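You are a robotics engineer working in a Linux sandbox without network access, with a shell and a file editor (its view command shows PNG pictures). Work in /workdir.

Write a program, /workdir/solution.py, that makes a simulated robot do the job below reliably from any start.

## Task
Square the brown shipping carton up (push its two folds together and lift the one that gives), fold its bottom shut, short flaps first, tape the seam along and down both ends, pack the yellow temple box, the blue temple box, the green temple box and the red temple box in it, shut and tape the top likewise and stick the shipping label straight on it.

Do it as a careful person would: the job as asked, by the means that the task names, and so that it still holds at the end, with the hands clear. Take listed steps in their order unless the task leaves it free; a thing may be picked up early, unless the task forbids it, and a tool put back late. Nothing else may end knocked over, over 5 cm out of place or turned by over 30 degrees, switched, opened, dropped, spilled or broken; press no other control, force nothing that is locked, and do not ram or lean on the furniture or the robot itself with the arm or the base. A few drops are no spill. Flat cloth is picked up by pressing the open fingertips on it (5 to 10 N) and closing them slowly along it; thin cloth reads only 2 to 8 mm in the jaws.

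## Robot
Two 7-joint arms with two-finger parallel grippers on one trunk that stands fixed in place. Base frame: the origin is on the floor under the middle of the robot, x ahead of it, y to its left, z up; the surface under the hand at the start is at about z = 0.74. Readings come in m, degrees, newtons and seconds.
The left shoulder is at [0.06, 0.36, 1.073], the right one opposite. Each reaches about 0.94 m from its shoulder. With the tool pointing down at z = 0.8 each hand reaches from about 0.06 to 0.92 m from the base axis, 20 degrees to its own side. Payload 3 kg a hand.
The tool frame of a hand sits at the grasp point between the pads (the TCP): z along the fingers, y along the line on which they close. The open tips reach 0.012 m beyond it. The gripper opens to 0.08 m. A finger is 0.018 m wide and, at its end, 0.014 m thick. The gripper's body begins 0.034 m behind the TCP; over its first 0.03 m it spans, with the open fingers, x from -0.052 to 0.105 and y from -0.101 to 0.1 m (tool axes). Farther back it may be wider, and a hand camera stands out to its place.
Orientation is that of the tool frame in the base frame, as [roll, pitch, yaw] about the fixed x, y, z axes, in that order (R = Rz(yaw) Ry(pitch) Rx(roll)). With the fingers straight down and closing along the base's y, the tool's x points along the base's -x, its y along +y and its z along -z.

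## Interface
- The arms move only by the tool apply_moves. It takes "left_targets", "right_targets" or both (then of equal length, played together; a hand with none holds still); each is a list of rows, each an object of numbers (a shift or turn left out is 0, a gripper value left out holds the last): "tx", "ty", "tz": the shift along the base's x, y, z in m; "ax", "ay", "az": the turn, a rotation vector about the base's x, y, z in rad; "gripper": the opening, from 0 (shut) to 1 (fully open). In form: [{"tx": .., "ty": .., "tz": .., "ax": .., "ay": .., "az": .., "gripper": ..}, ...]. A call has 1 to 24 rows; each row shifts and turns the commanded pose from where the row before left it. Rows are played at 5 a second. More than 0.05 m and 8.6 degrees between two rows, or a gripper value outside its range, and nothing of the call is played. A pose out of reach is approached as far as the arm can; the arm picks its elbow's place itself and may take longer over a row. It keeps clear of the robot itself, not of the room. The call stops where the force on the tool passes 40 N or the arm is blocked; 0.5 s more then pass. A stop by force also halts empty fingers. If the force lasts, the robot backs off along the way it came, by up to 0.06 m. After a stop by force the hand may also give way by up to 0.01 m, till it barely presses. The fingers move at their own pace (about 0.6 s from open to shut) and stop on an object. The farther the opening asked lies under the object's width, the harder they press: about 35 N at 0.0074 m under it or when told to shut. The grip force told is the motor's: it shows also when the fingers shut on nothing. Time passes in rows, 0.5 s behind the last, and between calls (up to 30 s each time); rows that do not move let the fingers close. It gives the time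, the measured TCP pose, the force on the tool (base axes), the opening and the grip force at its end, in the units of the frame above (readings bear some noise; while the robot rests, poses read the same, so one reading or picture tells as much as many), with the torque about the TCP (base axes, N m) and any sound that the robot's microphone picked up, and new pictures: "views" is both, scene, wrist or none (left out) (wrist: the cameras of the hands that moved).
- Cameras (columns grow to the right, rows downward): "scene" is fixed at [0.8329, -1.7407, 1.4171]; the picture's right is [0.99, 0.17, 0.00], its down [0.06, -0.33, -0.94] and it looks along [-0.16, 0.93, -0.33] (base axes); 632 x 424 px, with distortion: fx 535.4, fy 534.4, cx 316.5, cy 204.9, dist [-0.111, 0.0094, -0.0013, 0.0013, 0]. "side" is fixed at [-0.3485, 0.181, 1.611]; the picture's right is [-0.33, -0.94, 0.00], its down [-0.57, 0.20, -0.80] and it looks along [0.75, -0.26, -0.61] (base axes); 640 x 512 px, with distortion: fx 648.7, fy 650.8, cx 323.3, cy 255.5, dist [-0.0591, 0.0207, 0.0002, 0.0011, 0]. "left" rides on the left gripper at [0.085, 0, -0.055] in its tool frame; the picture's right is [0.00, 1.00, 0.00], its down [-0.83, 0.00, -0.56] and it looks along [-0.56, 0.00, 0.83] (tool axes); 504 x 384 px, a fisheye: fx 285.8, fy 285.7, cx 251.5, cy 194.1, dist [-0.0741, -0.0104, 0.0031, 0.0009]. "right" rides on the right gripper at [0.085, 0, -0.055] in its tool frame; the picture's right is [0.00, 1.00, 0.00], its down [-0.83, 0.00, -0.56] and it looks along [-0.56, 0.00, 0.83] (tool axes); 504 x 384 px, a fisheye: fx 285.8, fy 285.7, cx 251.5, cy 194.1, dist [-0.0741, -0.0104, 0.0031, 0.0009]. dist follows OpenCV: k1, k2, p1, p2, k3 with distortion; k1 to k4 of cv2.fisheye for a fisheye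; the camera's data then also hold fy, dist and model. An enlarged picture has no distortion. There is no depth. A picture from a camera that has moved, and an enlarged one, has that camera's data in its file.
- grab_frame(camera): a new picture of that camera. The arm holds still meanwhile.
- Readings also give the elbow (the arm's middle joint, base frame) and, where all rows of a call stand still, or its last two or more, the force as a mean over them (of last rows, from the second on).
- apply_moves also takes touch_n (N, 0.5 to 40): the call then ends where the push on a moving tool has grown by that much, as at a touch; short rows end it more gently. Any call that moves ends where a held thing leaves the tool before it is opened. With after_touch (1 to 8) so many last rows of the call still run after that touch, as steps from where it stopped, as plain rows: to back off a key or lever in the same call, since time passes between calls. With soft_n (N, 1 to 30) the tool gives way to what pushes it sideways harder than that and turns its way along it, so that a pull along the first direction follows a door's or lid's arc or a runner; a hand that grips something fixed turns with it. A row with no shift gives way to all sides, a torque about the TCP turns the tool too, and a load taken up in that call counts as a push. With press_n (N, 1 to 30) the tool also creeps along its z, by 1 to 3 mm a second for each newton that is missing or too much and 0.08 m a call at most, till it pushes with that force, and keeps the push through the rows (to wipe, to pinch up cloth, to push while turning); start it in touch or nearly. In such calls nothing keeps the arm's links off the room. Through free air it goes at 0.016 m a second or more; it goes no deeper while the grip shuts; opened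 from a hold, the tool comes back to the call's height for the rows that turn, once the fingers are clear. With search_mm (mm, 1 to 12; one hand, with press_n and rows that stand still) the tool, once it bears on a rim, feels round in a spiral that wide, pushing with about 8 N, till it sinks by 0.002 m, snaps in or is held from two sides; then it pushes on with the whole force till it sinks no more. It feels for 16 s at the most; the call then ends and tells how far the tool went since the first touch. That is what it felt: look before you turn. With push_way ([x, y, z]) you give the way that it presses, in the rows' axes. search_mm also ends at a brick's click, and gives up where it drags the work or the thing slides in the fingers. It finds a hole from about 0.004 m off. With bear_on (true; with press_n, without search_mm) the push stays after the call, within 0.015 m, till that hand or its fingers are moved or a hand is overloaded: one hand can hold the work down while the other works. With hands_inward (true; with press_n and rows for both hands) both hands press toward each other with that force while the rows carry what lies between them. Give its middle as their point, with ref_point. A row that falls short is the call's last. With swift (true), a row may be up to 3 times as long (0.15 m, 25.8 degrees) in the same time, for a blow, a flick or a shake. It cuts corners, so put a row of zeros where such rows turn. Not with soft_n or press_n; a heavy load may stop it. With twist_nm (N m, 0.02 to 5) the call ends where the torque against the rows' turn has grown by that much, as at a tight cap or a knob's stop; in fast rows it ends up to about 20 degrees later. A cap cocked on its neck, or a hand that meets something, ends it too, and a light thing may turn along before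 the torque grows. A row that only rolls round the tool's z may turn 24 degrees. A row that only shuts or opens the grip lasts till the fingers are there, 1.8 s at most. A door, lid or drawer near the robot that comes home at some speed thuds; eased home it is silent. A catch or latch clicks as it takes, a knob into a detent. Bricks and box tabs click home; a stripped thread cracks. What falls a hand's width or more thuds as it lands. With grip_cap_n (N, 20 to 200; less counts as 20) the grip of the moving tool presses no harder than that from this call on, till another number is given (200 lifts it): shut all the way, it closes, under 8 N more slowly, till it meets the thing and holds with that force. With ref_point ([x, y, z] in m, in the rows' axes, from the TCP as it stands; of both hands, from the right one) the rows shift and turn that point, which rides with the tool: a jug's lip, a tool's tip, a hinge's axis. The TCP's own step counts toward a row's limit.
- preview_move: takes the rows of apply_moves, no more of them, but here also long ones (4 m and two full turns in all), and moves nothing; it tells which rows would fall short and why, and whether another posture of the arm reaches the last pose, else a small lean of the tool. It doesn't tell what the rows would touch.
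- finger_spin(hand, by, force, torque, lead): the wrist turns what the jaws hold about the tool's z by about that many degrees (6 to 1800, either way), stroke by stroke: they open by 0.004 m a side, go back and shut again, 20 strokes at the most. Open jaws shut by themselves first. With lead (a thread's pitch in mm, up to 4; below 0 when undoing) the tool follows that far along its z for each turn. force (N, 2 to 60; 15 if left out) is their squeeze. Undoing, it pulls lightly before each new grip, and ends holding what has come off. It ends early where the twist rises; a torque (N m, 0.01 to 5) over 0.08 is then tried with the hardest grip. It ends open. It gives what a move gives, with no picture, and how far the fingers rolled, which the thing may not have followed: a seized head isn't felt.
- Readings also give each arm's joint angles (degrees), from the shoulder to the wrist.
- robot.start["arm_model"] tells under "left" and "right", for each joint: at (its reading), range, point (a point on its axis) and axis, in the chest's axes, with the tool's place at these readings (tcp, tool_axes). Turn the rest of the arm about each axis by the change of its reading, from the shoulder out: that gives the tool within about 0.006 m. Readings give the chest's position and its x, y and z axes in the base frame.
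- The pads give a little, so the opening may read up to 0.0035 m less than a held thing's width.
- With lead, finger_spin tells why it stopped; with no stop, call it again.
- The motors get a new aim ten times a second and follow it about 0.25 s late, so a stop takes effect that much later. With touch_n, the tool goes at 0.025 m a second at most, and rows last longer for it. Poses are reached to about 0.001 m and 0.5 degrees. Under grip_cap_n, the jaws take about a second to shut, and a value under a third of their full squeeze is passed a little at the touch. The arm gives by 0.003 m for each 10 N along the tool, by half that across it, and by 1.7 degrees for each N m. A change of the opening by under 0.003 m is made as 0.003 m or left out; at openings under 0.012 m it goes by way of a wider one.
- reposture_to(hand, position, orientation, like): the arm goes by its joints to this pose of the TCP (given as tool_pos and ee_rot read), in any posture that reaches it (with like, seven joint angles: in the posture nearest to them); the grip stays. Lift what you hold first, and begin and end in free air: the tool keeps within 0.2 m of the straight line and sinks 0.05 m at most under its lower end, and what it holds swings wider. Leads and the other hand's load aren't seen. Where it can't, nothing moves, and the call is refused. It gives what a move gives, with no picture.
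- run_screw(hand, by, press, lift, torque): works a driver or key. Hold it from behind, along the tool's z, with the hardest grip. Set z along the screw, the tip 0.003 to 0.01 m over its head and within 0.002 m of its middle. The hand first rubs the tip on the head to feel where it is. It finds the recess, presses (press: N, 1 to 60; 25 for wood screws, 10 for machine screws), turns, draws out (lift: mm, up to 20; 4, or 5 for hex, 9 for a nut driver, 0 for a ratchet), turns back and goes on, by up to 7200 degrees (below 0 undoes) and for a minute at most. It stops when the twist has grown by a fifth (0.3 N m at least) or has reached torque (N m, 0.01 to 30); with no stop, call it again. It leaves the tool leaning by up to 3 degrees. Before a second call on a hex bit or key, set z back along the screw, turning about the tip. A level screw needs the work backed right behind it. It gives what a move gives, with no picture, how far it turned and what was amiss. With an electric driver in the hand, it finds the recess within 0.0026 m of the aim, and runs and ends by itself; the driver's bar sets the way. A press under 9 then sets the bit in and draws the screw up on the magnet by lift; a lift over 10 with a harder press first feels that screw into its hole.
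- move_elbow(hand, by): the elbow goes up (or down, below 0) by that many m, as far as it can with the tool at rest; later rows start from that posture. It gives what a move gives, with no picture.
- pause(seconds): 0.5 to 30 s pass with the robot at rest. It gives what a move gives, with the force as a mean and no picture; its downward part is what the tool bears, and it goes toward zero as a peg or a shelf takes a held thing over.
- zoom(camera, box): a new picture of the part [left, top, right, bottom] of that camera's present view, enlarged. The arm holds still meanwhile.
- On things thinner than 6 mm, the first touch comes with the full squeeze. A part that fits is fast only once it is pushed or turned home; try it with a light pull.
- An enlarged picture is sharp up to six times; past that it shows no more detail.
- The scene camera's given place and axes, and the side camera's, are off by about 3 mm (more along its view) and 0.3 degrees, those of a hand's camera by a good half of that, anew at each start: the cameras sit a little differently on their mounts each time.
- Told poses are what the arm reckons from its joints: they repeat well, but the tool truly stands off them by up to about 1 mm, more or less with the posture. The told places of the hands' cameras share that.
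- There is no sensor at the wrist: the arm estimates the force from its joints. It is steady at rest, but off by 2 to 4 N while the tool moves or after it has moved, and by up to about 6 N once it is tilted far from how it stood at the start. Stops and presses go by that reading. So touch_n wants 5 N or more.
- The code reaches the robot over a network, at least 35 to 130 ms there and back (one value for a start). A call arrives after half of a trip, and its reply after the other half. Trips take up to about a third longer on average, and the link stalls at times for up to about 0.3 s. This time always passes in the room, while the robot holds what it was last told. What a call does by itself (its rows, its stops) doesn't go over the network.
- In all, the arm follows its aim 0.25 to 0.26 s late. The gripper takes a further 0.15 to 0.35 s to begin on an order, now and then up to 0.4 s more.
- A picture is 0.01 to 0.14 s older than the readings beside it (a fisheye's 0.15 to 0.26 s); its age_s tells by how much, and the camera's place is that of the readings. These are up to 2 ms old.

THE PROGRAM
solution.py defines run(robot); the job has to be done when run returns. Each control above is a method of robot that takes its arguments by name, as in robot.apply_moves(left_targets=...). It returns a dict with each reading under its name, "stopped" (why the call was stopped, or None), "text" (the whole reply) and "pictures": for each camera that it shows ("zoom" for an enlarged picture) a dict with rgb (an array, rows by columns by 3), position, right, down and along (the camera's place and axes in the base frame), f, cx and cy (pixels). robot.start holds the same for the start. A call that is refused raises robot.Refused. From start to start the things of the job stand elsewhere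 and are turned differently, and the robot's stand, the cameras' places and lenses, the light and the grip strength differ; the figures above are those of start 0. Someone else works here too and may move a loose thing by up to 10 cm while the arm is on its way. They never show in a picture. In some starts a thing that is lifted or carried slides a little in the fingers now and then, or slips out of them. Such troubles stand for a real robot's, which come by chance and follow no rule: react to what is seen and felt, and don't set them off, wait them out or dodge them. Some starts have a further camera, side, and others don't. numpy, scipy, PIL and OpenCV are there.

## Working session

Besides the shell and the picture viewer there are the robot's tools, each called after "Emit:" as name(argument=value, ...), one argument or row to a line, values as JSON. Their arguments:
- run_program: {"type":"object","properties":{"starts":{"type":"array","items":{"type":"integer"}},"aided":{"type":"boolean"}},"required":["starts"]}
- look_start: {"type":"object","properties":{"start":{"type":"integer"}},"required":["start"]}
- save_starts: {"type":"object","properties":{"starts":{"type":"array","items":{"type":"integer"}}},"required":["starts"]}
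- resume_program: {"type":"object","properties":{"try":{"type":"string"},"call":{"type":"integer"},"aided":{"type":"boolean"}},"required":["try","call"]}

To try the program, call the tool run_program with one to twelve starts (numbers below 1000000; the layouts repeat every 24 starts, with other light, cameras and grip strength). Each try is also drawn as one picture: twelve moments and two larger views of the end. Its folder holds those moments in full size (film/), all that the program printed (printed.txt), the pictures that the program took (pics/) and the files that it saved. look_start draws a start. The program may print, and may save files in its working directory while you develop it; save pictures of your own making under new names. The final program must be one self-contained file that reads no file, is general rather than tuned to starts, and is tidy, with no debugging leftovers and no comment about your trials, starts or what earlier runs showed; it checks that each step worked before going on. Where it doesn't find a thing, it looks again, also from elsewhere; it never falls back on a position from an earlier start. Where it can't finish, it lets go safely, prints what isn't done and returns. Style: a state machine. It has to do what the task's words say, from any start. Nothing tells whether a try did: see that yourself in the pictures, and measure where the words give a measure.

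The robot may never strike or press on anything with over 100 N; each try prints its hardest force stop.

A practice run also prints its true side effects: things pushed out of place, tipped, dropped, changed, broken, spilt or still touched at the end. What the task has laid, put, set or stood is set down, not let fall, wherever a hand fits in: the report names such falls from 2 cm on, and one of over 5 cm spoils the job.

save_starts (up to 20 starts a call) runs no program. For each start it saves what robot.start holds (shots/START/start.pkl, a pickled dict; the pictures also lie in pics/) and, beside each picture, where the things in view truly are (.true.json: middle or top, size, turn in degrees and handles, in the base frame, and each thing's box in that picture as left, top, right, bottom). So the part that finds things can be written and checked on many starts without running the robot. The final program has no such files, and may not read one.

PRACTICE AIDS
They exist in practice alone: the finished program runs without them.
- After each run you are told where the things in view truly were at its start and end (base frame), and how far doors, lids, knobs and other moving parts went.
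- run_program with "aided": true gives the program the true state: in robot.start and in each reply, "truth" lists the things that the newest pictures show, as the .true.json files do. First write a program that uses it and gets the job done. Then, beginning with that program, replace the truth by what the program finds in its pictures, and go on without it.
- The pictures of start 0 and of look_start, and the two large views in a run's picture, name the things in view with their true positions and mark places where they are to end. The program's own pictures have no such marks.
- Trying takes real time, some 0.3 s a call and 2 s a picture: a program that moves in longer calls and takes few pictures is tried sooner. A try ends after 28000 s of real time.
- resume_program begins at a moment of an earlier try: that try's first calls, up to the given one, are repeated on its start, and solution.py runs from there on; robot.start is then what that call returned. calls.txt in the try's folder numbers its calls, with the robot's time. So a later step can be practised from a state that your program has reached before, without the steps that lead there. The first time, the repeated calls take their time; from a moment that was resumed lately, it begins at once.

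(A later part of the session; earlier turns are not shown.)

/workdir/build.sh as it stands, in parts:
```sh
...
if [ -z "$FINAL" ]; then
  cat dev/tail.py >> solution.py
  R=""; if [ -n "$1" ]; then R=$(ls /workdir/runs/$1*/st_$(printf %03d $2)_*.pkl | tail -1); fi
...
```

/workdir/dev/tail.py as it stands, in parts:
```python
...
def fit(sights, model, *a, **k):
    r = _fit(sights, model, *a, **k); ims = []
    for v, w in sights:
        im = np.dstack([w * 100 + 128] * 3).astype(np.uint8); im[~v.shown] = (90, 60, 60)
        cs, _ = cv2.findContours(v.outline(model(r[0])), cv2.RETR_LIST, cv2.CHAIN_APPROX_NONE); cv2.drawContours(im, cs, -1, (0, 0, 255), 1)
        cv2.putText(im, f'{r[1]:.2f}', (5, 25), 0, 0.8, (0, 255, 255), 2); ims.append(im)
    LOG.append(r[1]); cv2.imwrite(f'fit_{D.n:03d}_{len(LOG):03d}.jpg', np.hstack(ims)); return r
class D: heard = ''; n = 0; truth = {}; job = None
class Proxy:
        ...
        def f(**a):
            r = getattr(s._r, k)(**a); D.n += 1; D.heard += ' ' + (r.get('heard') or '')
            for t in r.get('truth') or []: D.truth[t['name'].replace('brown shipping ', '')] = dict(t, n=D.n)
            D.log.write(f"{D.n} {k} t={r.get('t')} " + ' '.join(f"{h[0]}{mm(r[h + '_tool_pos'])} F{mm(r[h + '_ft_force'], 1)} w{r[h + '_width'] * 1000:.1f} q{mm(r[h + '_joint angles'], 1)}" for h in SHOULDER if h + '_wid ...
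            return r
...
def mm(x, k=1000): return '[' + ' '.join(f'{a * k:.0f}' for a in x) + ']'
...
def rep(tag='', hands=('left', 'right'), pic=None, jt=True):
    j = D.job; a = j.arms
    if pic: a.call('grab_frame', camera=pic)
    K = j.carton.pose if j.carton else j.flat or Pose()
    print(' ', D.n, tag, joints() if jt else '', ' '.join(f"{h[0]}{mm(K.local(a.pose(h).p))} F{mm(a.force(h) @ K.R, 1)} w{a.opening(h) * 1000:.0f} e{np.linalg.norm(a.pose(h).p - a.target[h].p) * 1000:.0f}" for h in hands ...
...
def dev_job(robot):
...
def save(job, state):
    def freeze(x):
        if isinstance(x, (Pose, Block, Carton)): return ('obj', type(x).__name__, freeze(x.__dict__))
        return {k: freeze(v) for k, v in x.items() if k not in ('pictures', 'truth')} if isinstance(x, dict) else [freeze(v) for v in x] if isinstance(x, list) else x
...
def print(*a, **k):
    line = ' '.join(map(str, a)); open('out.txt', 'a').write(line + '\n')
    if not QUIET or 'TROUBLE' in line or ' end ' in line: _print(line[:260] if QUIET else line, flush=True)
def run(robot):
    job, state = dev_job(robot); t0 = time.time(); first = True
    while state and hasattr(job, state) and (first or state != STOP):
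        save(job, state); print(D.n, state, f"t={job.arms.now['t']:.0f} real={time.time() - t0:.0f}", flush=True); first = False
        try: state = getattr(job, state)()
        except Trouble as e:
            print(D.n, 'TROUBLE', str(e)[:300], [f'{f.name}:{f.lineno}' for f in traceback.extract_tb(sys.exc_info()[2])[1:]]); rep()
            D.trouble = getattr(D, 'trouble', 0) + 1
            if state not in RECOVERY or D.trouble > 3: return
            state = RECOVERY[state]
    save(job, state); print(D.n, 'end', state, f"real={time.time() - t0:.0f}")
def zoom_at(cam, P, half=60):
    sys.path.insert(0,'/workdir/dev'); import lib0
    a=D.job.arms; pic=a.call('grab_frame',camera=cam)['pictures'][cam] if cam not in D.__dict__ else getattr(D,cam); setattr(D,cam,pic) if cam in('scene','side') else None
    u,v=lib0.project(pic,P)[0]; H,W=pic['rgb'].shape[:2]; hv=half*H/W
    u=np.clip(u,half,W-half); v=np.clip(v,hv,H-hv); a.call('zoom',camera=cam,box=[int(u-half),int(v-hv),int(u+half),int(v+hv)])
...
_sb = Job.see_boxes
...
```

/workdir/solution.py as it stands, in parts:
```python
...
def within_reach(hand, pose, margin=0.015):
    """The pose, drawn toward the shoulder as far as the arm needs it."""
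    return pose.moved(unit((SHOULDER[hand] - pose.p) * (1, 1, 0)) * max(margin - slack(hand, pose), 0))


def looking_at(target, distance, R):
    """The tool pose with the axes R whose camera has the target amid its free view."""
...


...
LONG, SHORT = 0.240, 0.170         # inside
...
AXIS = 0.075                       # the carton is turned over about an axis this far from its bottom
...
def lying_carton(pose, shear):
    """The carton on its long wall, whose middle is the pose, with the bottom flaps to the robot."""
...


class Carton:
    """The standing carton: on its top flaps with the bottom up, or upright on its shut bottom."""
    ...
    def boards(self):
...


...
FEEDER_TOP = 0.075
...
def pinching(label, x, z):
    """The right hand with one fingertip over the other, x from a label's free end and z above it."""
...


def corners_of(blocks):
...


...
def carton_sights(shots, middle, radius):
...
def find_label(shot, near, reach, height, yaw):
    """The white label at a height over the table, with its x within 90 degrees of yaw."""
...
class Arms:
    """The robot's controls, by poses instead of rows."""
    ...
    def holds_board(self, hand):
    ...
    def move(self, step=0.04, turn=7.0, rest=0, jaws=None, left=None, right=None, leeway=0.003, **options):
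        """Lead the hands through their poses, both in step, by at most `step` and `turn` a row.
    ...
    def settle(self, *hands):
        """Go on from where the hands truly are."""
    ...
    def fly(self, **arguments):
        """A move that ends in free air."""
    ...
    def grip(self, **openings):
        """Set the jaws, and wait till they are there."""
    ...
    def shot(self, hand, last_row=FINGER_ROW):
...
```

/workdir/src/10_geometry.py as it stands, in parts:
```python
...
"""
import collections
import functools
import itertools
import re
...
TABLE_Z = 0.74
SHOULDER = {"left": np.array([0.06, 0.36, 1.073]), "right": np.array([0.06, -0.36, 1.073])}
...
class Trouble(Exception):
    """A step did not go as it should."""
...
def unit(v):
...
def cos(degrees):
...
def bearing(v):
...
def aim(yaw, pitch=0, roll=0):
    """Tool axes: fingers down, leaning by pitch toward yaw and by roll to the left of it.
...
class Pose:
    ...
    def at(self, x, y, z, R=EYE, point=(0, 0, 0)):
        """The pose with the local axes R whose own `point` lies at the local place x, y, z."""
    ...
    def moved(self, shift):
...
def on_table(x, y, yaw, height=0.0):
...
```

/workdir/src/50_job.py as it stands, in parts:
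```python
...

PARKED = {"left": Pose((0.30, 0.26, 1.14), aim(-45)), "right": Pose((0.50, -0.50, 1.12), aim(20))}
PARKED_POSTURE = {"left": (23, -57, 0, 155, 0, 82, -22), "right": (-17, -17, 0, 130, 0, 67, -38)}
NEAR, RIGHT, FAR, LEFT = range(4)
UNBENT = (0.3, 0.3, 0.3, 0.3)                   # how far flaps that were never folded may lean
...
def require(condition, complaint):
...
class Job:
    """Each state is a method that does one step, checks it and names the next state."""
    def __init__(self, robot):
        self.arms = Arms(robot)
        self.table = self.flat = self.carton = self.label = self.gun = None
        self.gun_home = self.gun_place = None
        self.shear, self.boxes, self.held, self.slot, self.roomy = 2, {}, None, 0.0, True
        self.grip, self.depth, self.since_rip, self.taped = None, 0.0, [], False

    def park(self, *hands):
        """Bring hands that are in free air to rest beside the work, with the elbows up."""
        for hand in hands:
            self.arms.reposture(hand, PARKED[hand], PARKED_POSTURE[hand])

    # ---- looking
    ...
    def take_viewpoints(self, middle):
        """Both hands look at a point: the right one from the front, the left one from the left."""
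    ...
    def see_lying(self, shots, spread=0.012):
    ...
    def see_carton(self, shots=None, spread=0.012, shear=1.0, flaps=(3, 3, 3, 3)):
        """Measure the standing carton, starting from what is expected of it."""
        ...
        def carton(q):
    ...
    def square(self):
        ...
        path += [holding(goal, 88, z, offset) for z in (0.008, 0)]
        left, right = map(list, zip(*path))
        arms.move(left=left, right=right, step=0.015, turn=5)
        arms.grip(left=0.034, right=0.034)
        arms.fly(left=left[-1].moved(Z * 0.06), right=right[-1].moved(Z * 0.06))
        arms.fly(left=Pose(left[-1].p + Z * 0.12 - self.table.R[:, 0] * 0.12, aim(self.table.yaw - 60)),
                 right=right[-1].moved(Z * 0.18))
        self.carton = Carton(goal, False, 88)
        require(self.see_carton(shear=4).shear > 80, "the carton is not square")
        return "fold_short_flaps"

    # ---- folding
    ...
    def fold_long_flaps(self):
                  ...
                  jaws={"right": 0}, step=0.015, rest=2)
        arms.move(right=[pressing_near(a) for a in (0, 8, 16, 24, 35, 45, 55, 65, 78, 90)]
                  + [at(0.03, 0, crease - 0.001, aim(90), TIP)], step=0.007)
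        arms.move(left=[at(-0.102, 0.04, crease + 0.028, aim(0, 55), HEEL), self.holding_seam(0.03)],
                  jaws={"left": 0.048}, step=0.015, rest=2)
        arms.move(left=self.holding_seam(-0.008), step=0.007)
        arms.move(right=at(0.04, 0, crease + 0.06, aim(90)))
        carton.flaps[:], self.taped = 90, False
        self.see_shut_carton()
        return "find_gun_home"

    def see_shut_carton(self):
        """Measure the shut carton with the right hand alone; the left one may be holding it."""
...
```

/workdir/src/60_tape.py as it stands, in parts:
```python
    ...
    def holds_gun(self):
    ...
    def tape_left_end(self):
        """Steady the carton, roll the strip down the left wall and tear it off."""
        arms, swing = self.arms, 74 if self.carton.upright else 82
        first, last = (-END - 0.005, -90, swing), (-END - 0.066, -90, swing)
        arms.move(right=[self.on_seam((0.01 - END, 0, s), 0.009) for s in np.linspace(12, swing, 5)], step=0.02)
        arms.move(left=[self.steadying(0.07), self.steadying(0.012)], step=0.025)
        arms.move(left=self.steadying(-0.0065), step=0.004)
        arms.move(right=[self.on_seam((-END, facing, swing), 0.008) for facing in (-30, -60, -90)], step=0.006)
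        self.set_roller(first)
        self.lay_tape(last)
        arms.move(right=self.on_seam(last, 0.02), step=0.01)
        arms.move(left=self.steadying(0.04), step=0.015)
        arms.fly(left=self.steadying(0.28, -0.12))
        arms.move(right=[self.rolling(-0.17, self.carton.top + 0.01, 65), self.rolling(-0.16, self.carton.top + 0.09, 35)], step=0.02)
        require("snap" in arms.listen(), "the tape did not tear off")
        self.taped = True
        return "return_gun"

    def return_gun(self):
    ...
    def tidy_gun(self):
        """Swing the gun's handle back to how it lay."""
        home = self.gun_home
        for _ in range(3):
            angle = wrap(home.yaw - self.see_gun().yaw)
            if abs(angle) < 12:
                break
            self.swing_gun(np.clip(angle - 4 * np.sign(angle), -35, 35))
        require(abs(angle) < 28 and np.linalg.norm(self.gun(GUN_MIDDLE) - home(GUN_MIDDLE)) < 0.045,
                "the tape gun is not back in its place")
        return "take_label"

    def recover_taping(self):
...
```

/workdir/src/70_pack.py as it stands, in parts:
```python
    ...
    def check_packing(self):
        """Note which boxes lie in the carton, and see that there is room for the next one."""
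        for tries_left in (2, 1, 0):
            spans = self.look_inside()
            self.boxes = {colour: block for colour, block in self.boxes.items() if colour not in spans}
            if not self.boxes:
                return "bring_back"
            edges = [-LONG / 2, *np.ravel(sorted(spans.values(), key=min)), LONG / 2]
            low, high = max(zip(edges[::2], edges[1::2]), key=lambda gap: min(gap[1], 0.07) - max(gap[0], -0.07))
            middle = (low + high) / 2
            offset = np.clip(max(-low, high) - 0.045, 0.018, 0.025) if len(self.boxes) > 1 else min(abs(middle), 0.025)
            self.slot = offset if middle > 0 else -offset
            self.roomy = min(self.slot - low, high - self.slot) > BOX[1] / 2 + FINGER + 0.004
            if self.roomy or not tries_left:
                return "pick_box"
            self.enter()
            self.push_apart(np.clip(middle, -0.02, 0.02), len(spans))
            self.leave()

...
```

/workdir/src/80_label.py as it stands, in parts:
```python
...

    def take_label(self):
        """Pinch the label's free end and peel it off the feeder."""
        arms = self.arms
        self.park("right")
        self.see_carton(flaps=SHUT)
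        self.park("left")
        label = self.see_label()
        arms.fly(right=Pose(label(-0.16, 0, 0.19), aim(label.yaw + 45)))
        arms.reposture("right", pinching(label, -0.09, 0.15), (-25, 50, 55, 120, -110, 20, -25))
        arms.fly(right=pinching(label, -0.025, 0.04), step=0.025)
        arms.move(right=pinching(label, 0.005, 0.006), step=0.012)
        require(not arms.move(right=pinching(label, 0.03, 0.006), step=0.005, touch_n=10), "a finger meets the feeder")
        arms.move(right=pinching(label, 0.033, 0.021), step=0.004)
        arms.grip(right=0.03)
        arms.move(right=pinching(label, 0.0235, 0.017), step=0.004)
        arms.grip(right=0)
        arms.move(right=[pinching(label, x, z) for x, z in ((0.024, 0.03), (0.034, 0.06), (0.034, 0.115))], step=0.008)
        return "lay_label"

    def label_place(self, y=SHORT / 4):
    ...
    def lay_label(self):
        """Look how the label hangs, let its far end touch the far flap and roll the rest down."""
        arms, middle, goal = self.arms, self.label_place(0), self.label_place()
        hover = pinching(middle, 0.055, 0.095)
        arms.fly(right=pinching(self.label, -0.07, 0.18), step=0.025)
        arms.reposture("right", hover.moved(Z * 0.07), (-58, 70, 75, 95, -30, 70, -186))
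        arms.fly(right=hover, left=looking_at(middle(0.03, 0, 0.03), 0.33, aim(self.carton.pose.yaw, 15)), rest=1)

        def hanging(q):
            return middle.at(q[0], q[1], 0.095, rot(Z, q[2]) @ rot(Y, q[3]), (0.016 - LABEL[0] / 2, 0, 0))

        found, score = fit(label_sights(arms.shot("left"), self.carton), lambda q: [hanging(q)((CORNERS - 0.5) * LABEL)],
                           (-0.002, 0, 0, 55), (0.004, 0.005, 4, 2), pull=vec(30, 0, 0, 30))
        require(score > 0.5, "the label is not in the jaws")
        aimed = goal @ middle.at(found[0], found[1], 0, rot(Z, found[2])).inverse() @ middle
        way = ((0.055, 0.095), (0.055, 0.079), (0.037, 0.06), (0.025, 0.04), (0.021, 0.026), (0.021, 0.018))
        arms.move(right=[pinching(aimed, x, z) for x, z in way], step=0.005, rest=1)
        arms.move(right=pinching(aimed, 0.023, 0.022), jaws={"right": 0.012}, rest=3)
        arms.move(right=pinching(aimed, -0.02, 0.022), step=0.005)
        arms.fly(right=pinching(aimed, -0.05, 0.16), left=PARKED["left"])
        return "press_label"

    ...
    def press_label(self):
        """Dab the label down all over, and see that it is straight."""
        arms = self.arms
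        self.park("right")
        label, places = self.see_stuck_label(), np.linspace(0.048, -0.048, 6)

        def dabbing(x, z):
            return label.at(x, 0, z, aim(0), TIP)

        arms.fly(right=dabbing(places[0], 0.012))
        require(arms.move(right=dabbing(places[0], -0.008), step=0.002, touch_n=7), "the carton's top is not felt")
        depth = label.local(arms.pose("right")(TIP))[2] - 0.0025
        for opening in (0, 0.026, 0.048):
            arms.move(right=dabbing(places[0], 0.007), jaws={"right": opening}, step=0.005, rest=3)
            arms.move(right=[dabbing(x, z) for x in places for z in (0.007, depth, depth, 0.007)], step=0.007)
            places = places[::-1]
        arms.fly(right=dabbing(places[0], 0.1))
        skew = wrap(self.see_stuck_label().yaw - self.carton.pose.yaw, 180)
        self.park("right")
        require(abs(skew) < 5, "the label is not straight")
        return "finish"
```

View /tmp/m.png

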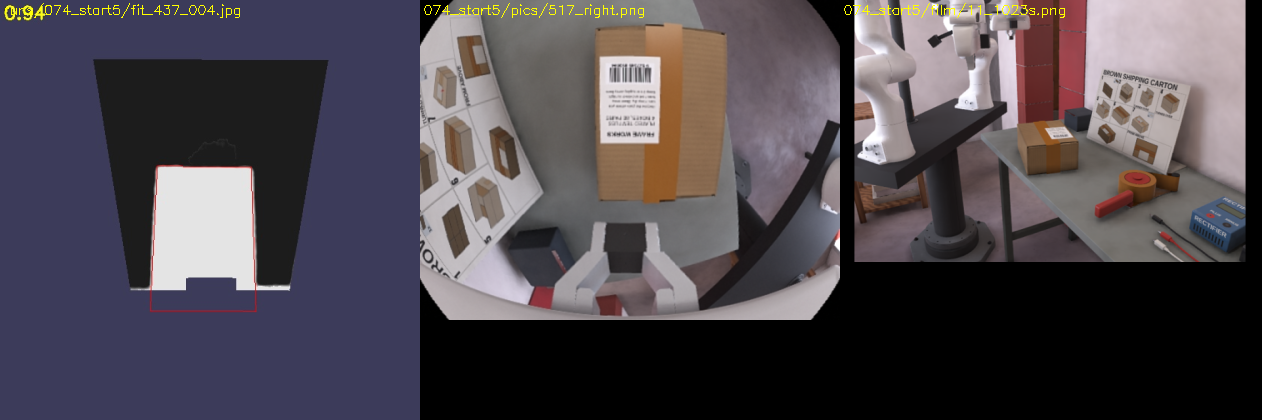

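```bash
cd /workdir; cat > src/90_run.py <<'EOF'

    # ---- mishaps

    def withdraw(self):
        """Set down the carton if it hangs by a flap, let go of it and bring both hands to rest."""
        arms = self.arms
        arms.settle(*SHOULDER)
        holding = [hand for hand in SHOULDER if arms.holds_board(hand)]
        if holding:
            arms.move(**{hand: arms.target[hand].moved(-Z * 0.05) for hand in holding}, step=0.005, touch_n=6)
            arms.grip(**dict.fromkeys(holding, 0.034))
        arms.fly(**{hand: [within_reach(hand, pose.moved(Z * 0.01 - pose.R[:, 2] * 0.015), 0),
                           within_reach(hand, pose.moved(Z * max(TABLE_Z + 0.34 - pose.p[2], 0.01) - pose.R[:, 2] * 0.03))]
                    for hand, pose in arms.target.items()}, step=0.02)
        self.park("left", "right")

    def recover_erecting(self):
        """See whether the carton lies flat, lies open or stands, and go on from there."""
        self.withdraw()
        last = self.carton or Carton(self.flat.at(SHORT / 2 * cos(self.shear), 0, 0), False, max(self.shear, 30))
        shots = self.take_viewpoints(last.pose(0, 0, 0.08))
        sights = carton_sights(shots, last.pose(0, 0, 0.08), 0.34)
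        lying, lying_score = fit(sights, lambda q: corners_of(lying_carton(on_table(*q[:3]), abs(q[3]))),
                                 (*last.pose(-0.07, 0, 0)[:2], last.pose.yaw, min(self.shear, 30)), (0.05, 0.05, 12, 15), rounds=34)
        standing, score = fit(sights, lambda q: corners_of(Carton(on_table(*q[:3]), False, q[3]).boards()),
                              (*last.pose.p[:2], last.pose.yaw, last.shear), (0.05, 0.05, 12, 20), rounds=34)
        require(max(lying_score, score) > 0.3, "the carton can't be made out")
        if score > lying_score:
            self.carton = Carton(on_table(*standing[:3]), False, standing[3])
            self.see_carton(shear=4, flaps=(8, 8, 8, 8))
            return "square"
        self.carton, self.flat, self.shear = None, on_table(*lying[:3]), abs(lying[3])
        self.see_lying(shots)
        return "stand_up" if self.shear > 17 else "open_tube"

    def recover_folding(self):
        """Measure the carton and its flaps anew."""
        self.withdraw()
        self.carton.flaps[[NEAR, FAR]] /= 2.5
        self.see_carton(spread=0.03, flaps=(20, 15, 20, 15))
        return "fold_short_flaps"

    def recover_carrying(self):
        """Set the carton down if it is still between the hands, and see which way up it stands."""
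        arms = self.arms
        arms.settle(*SHOULDER)
        left, right = arms.target["left"], arms.target["right"]
        along = unit((right.p - left.p) * (1, 1, 0))
        if np.linalg.norm(right.p - left.p) < LONG + 0.05:
            drop = Z * max(min(left.p[2], right.p[2]) - TABLE_Z - AXIS, 0)
            arms.move(left=left.moved(-drop), right=right.moved(-drop), step=0.005, touch_n=6)
            arms.fly(left=arms.target["left"].moved(-along * 0.02), right=arms.target["right"].moved(along * 0.02), step=0.01)
        self.withdraw()
        middle, packed = on_table(*(left.p + right.p)[:2] / 2, bearing(along)), not self.boxes
        for upright, state in ((True, "bring_back" if packed else "check_packing"), (False, "turn_over")):
            for pose in (self.carton.pose, middle):
                self.carton = Carton(pose, upright, 90, [0 if upright else 90] * 4)
                with contextlib.suppress(Trouble):
                    self.see_carton(spread=0.03, flaps=UNBENT)
                    self.park("left", "right")
                    return state
        raise Trouble("the carton has fallen over")

    def recover_labelling(self):
        """Go on from where the label is: on its feeder, in the jaws or on the carton."""
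        self.withdraw()
        if self.label_on_feeder():
            return "take_label"
        return "lay_label" if self.label_held else "press_label"

    def give_up(self):
        """Set down what the right hand holds and bring both hands clear."""
        with contextlib.suppress(Trouble):
            state = "recover_taping" if self.holds_gun() else "recover_packing"
            while self.holds_gun() or self.held:
                state = getattr(self, state)()
        with contextlib.suppress(Trouble):
            self.withdraw()


# ---------------------------------------------------------------- the state machine

RECOVERY = {state: recovery for recovery, states in {
    "recover_erecting": ("open_tube", "stand_up", "square"),
    "recover_folding": ("fold_short_flaps", "fold_long_flaps"),
    "recover_taping": ("find_gun_home", "take_gun", "bring_gun", "tape_right_end", "tape_seam", "tape_left_end",
                       "return_gun", "lay_gun_down", "look_again_for_gun"),
    "recover_carrying": ("turn_over", "bring_back"),
    "recover_packing": ("check_packing", "pick_box", "shift_box", "place_box"),
    "recover_labelling": ("tidy_gun", "take_label", "lay_label", "press_label"),
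}.items() for state in (recovery, *states)}
MOST_MISHAPS, MOST_VISITS = 8, 24      # for each kind of recovery, and for each state


def run(robot):
    job, state, visits = Job(robot), "survey", collections.Counter()
    while state:
        visits[state] += 1
        if visits[state] > (MOST_MISHAPS if RECOVERY.get(state) == state else MOST_VISITS):
            state = "give_up"
        try:
            state = getattr(job, state)()
        except Trouble as trouble:
            print(f"{state}: {trouble}")
            state = RECOVERY.get(state, "give_up")
    print("Not done: " + "; ".join(job.to_do) if job.to_do else "The carton is packed, taped and labelled.")
EOF
python3 - <<'EOF'
def sub(p,*pairs):
    s=open(p).read()
    for a,b in pairs:
        assert a in s,(p,a); s=s.replace(a,b)
    open(p,'w').write(s)
sub('src/10_geometry.py',("import collections\n","import collections\nimport contextlib\n"))
sub('src/50_job.py',
 ('''        self.arms = Arms(robot)
''','''        self.arms, self.to_do = Arms(robot), list(STEPS)
'''),
 ('''[], False

    def park''','''[], False
        self.label_held = False

    def done(self, step):
        self.to_do = [other for other in self.to_do if other != step]

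    def park'''),
 ('''PARKED = {''','''STEPS = ("square the carton", "fold its bottom", "tape its bottom", "pack the boxes", "fold its top", "tape its top",
         "put the tape gun back", "stick the label on straight")
PARKED = {'''),
 ('''"the carton is not square")
''','''"the carton is not square")
        self.done("square the carton")
'''),
 ('''        self.see_shut_carton()
        return "find_gun_home"''','''        self.see_shut_carton()
        self.done("fold its top" if carton.upright else "fold its bottom")
        return "find_gun_home"'''))
sub('src/60_tape.py',
 ('''        self.taped = True
''','''        self.taped = True
        self.done("tape its top" if self.carton.upright else "tape its bottom")
'''),
 ('''"the tape gun is not back in its place")
''','''"the tape gun is not back in its place")
        self.done("put the tape gun back")
'''))
sub('src/70_pack.py',('''            if not self.boxes:
                return "bring_back"''','''            if not self.boxes:
                self.done("pack the boxes")
                return "bring_back"'''))
sub('src/80_label.py',
 ('''        require(abs(skew) < 5, "the label is not straight")
        return "finish"''','''        if abs(skew) < 5:
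            self.done("stick the label on straight")'''),
 ('''    def take_label(self):''','''    def label_on_feeder(self):
        """The left hand looks whether the label is still there."""
        self.arms.fly(left=looking_at(self.label.p, 0.33, aim(-45)), rest=1)
        found = find_label(self.arms.shot("left"), self.label.p, 0.2, FEEDER_TOP, self.label.yaw)
        self.arms.fly(left=PARKED["left"])
        return found is not None

    def take_label(self):'''),
 ('''        arms.grip(right=0)
''','''        arms.grip(right=0)
        self.label_held = True
'''),
 ('''jaws={"right": 0.012}, rest=3)
''','''jaws={"right": 0.012}, rest=3)
        self.label_held = False
'''),
 ('''        arms.fly(right=pinching(self.label, -0.07, 0.18), step=0.025)
''',''),
 ('''(0.034, 0.115))], step=0.008)
''','''(0.034, 0.115))], step=0.008)
        arms.fly(right=pinching(label, -0.07, 0.18), step=0.025)
'''))
s=open('dev/tail.py').read()
a=s.index('def run(robot):'); b=s.index('def zoom_at')
s=s[:a]+'''def run(robot):
    job, state = dev_job(robot); t0 = time.time(); first = True; visits = collections.Counter()
    while state and hasattr(job, state) and (first or state != STOP):
        visits[state] += 1
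        if visits[state] > (4 if RECOVERY.get(state) == state else 14): state = 'give_up'
        save(job, state); print(D.n, state, f"t={job.arms.now['t']:.0f} real={time.time() - t0:.0f}", flush=True); first = False
        try: state = getattr(job, state)()
        except Trouble as e:
            print(D.n, 'TROUBLE', state, str(e)[:130], [f'{f.name}:{f.lineno}' for f in traceback.extract_tb(sys.exc_info()[2])[1:3]]); rep()
            state = RECOVERY.get(state, 'give_up')
    save(job, state); print(D.n, 'end', state, f"real={time.time() - t0:.0f}", job.to_do, {k: v for k, v in visits.items() if k in ('shift_box', 'take_gun', 'pick_box')})
'''+s[b:]
s=s.replace('''    r = _sb(s, reach); o = \'\'''','''    old = dict(getattr(D, 'boxes', {})); r = _sb(s, reach); o = ''; D.boxes = {**old, **{c: s.boxes[c].pose.p for c in r}}
    o += ''.join(f' MOVED {c}{mm(s.boxes[c].pose.p - old[c])}' for c in r if c in old and np.linalg.norm(s.boxes[c].pose.p - old[c]) > 0.015)''')
open('dev/tail.py','w').write(s)
EOF
FINAL=1 ./build.sh; python3 -m pyflakes solution.py; Q=1 ./build.sh
```

```text
1789 solution.py
resume=
1934 solution.py
python3.13: No module named pyflakes
```

```bash
cd /workdir; ls; cat build.sh; wc -l src/*
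```

```text
__pycache__
build.sh
dev
pics
runs
shots
solution.py
src
start0
#!/bin/bash
# build.sh [resume_try call] ; env STOP, START ; FINAL=1 for the clean file
cd /workdir; cat src/[1-9]*.py > solution.py
if [ -z "$FINAL" ]; then
  cat dev/tail.py >> solution.py
  R=""; if [ -n "$1" ]; then R=$(ls /workdir/runs/$1*/st_$(printf %03d $2)_*.pkl | tail -1); fi
  echo "RESUME='$R'; STOP='$STOP'; START='$START'; QUIET=bool('$Q')" >> solution.py; echo "resume=$R"
  [ -f dev/exp.py ] && cat dev/exp.py >> solution.py
fi
python3 -m py_compile solution.py && wc -l solution.py
  134 src/10_geometry.py
  155 src/20_models.py
  284 src/30_vision.py
  109 src/40_arms.py
  313 src/50_job.py
  270 src/60_tape.py
  319 src/70_pack.py
   99 src/80_label.py
  106 src/90_run.py
 1789 total
```

```bash
cd /workdir; cat src/10_geometry.py src/20_models.py
```

```text
"""Erect, tape, pack, seal and label a shipping carton with two arms.

The job is a state machine (class Job). Everything is found with the hand cameras, by fitting
the outlines of simple solid models to the colours in the pictures. Units: m, degrees, N.
"""
import collections
import contextlib
import functools
import itertools
import re

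import cv2
import numpy as np
from scipy.spatial.transform import Rotation

TABLE_Z = 0.74
SHOULDER = {"left": np.array([0.06, 0.36, 1.073]), "right": np.array([0.06, -0.36, 1.073])}
OTHER = {"left": "right", "right": "left"}


class Trouble(Exception):
    """A step did not go as it should."""


# ---------------------------------------------------------------- geometry

X, Y, Z = EYE = np.eye(3)


def vec(*values):
    return np.array(values, float)


def unit(v):
    return v / np.linalg.norm(v)


def sin(degrees):
    return np.sin(np.radians(degrees))


def cos(degrees):
    return np.cos(np.radians(degrees))


def bearing(v):
    return np.degrees(np.arctan2(v[1], v[0]))


def wrap(angle, period=360):
    return (angle + period / 2) % period - period / 2


def rot(axis, degrees):
    k = np.array([[0, -axis[2], axis[1]], [axis[2], 0, -axis[0]], [-axis[1], axis[0], 0]])
    return EYE + sin(degrees) * k + (1 - cos(degrees)) * k @ k


def aim(yaw, pitch=0, roll=0):
    """Tool axes: fingers down, leaning by pitch toward yaw and by roll to the left of it.
    The hand camera is on the side away from yaw."""
    return rot(Z, yaw) @ rot(Y, -pitch) @ rot(X, roll) @ np.diag([-1.0, 1.0, -1.0])


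class Pose:
    """A place and an orientation. Called with local coordinates, it gives the parent's."""

    def __init__(self, p=(0, 0, 0), R=EYE):
        self.p, self.R = np.array(p, float), R

    def __call__(self, *point):
        return np.asarray(point if len(point) == 3 else point[0], float) @ self.R.T + self.p

    def __matmul__(self, inner):
        return Pose(self(inner.p), self.R @ inner.R)

    def local(self, points):
        return (np.asarray(points) - self.p) @ self.R

    def inverse(self):
        return Pose(-self.p @ self.R, self.R.T)

    def at(self, x, y, z, R=EYE, point=(0, 0, 0)):
        """The pose with the local axes R whose own `point` lies at the local place x, y, z."""
        return self @ Pose(vec(x, y, z) - R @ point, R)

    def moved(self, shift):
        return Pose(self.p + shift, self.R)

    @property
    def yaw(self):
        return bearing(self.R[:, 0])


def on_table(x, y, yaw, height=0.0):
    return Pose((x, y, TABLE_Z + height), rot(Z, yaw))


def turn_between(a, b):
    return Rotation.from_matrix(b.R @ a.R.T).as_rotvec()


def between(a, b, share):
    return Pose(a.p + share * (b.p - a.p), Rotation.from_rotvec(share * turn_between(a, b)).as_matrix() @ a.R)


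CORNERS = np.array(list(itertools.product((0, 1), repeat=3)))


class Block:
    """A cuboid from low to high in the axes of a pose."""

    def __init__(self, pose, low, high):
        self.pose, self.low, self.high = pose, np.array(low, float), np.array(high, float)

    def corners(self):
        return self.pose(self.low + CORNERS * (self.high - self.low))

    def distance(self, points):
        """Signed distance of the nearest of the points; below 0 is inside."""
        p = self.pose.local(points)
        d = np.maximum(self.low - p, p - self.high)
        return (np.linalg.norm(np.maximum(d, 0), axis=1) + np.minimum(d.max(axis=1), 0)).min()

    def skin(self, spacing=0.012):
        counts = np.ceil((self.high - self.low) / spacing).astype(int) + 1
        grid = np.array(list(itertools.product(*[np.linspace(0, 1, n) for n in counts])))
        return self.pose(self.low + grid[((grid == 0) | (grid == 1)).any(axis=1)] * (self.high - self.low))


def cylinder(pose, x, y, radius, half):
    return pose([(x + radius * cos(a), y + radius * sin(a), z) for a in range(0, 360, 15) for z in (-half, half)])


# ---------------------------------------------------------------- models

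TIP = vec(0, 0, 0.012)             # the end of the fingers, in tool axes
HEEL = vec(0.009, 0, 0.012)        # its edge on the camera's side
TOE = vec(-0.009, 0, 0.012)        # its other edge
FINGER = 0.0135                    # a fingertip's thickness
CAMERA = vec(0.085, 0, -0.055)
STROKE = 0.08


def hand_blocks(pose, opening):
    blocks = [Block(pose, (-0.03, -0.101, -0.107), (0.03, 0.101, -0.035)),
              Block(pose, (-0.052, -0.03, -0.081), (-0.03, 0.03, -0.044)),
              Block(pose, (0.03, -0.015, -0.083), (0.112, 0.015, -0.048)),
              Block(pose, (-0.045, -0.045, -0.26), (0.045, 0.045, -0.107))]
    for side in (pose, pose.at(0, 0, 0, rot(Z, 180))):
        blocks += [Block(side, (-0.009, opening / 2, -0.012), (0.009, opening / 2 + FINGER, 0.012)),
                   Block(side, (-0.009, opening / 2, -0.035), (0.009, opening / 2 + 0.026, -0.012))]
    return blocks


@functools.cache
def hand_skin(opening):
    return np.vstack([block.skin() for block in hand_blocks(Pose(), opening)])


def slack(hand, pose):
    """How much farther the arm could stretch toward this pose of its tool."""
    flange = pose(0, 0, -0.207) - SHOULDER[hand]
    along = flange @ pose.R[:, 2]
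    return 0.70 - np.hypot(along, np.sqrt(max(flange @ flange - along ** 2, 0)) - 0.088)


def wrist_spin(pose):
    """How far the right hand, fingers down, is turned from the middle of its wrist's range."""
    return wrap(bearing(-pose.R[:, 0]) - bearing(pose.p - SHOULDER["right"]) - 45)


def within_reach(hand, pose, margin=0.015):
    """The pose, drawn toward the shoulder as far as the arm needs it."""
    return pose.moved(unit((SHOULDER[hand] - pose.p) * (1, 1, 0)) * max(margin - slack(hand, pose), 0))


def looking_at(target, distance, R):
    """The tool pose with the axes R whose camera has the target amid its free view."""
    return Pose(target - R @ (CAMERA + distance * vec(-sin(20), 0, cos(20))), R)


def clearance(points, obstacles):
    return min(block.distance(points) for block in obstacles)


# The carton's axes: x along the seam to the right, y away from the robot, z up.
LONG, SHORT = 0.240, 0.170         # inside
WALL, FLAP, BOARD = 0.101, 0.086, 0.0035
INSET = 0.004                      # the short flaps' creases lie this far inside the long ones'
AXIS = 0.075                       # the carton is turned over about an axis this far from its bottom


def tube(pose, shear=90, upper=(0, 0, 0, 0), lower=(0, 0, 0, 0)):
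    """The carton's boards around a pose in the middle of its walls. The flaps' angles count
    inward from straight and are listed for the near, right, far and left wall."""
    a, b = X * LONG / 2, vec(cos(shear), sin(shear), 0) * SHORT / 2
    ring = [-a - b, a - b, a + b, -a + b]
    boards = []
    for i in range(4):
        start, side = ring[i], ring[(i + 1) % 4] - ring[i]
        wall = pose.at(*start, rot(Z, bearing(side)))
        length, half = np.linalg.norm(side), WALL / 2 - INSET * (i % 2)
        boards.append(Block(wall, (0, -BOARD, -half), (length, 0, half)))
        for sign, fold in ((1, upper[i]), (-1, lower[i])):
            crease = wall.at(0, -BOARD / 2, sign * half, rot(X, 90 - sign * (90 + fold)))
            boards.append(Block(crease, (0.002, -BOARD / 2, 0), (length - 0.002, BOARD / 2, FLAP)))
    return boards


def lying_carton(pose, shear):
    """The carton on its long wall, whose middle is the pose, with the bottom flaps to the robot."""
    return tube(pose.at(SHORT / 2 * cos(shear), 0, BOARD + SHORT / 2 * sin(shear), rot(X, 90)), shear)


class Carton:
    """The standing carton: on its top flaps with the bottom up, or upright on its shut bottom."""

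    def __init__(self, pose, upright, shear=90, flaps=(0, 0, 0, 0)):
        self.pose, self.upright, self.shear, self.flaps = pose, upright, shear, np.array(flaps, float)
        self.waist = WALL / 2 + (BOARD if upright else FLAP)
        self.crease = self.waist + WALL / 2
        self.top = self.crease + BOARD / 2

    def boards(self):
        return tube(self.pose.at(0, 0, self.waist), self.shear, self.flaps, [90 * self.upright] * 4)


BOX = vec(0.116, 0.042, 0.034)
BOX_POSTURES = (BOX, BOX[[0, 2, 1]])
PACKING_PITCH = -7                 # leaning so, the hand fits the carton and its wrist clears the flaps
PACKING_ORDER = ("yellow", "blue", "green", "red")


def box_block(pose, size=BOX):
    return Block(pose, size * (-0.5, -0.5, 0), size * (0.5, 0.5, 1))


def box_grip(block, end=0, offset=0.002, pitch=PACKING_PITCH):
    return block.pose.at(0, 0, 0, rot(Z, end)).at(offset, 0, block.high[2] - 0.006, aim(0, pitch))


# The tape gun's axes: x along the handle toward the head, z up as it lies; from the handle's middle.
GUN_HEIGHT = 0.029
ROLLER, ROLLER_RADIUS = vec(0.235, -0.0325, 0), 0.012
GUN_MIDDLE = vec(0.094, 0.018, 0)
GUN_PIVOT = vec(0.16, 0.03, 0)     # it turns about this point when its handle is pushed sideways
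GUN_GRIP = Pose((0.045, 0, 0.004), aim(180, -29))    # here the handle's end bears on the hand's body
ROLLER_BITE = 0.0033               # pressed this far, the arm's give bears on the roller with about 6 N
END = LONG / 2 + BOARD             # the seam's ends


def gun_shapes(pose):
    return [Block(pose, (-0.06, -0.011, -0.016), (0.065, 0.011, 0.016)).corners(),
            cylinder(pose, 0.130, 0.027, 0.0535, 0.024)]


def gun_red_shapes(pose):
    """The rounded handle and the face of the roll's hub."""
    rounding = [(0.0619 + 0.0077 * cos(t), side * (0.0032 + 0.0077 * cos(t)), 0.0051 + 0.0077 * sin(t))
                for t in (0, 30, 60, 90) for side in (-1, 1)]
    return [pose(rounding + [(-0.06, y, z) for _, y, z in rounding]),
            cylinder(pose.at(0, 0, 0.0229), 0.1315, 0.0268, 0.0364, 0)]


def gun_blocks(pose):
    return [Block(pose, (-0.06, -0.011, -0.03), (0.08, 0.011, 0.016)),
            Block(pose, (0.075, -0.045, -0.03), (0.25, 0.081, 0.028))]


LABEL = vec(0.114, 0.076, 0.0)
FEEDER_TOP = 0.075


def feeder_blocks(label):
    """The feeder and the label on it. The label's x runs along it, away from the free end."""
    return [Block(label, (-0.035, -0.06, -FEEDER_TOP), (0.085, 0.06, 0.002)),
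            Block(label, -LABEL / 2 - Z * 0.004, LABEL / 2 + Z * 0.002)]


def pinching(label, x, z):
    """The right hand with one fingertip over the other, x from a label's free end and z above it."""
    return label.at(x - LABEL[0] / 2, 0, z, rot(Z, -90) @ aim(0, 0, 45) @ rot(Z, 180), TIP)


def corners_of(blocks):
    return [block.corners() for block in blocks]
```

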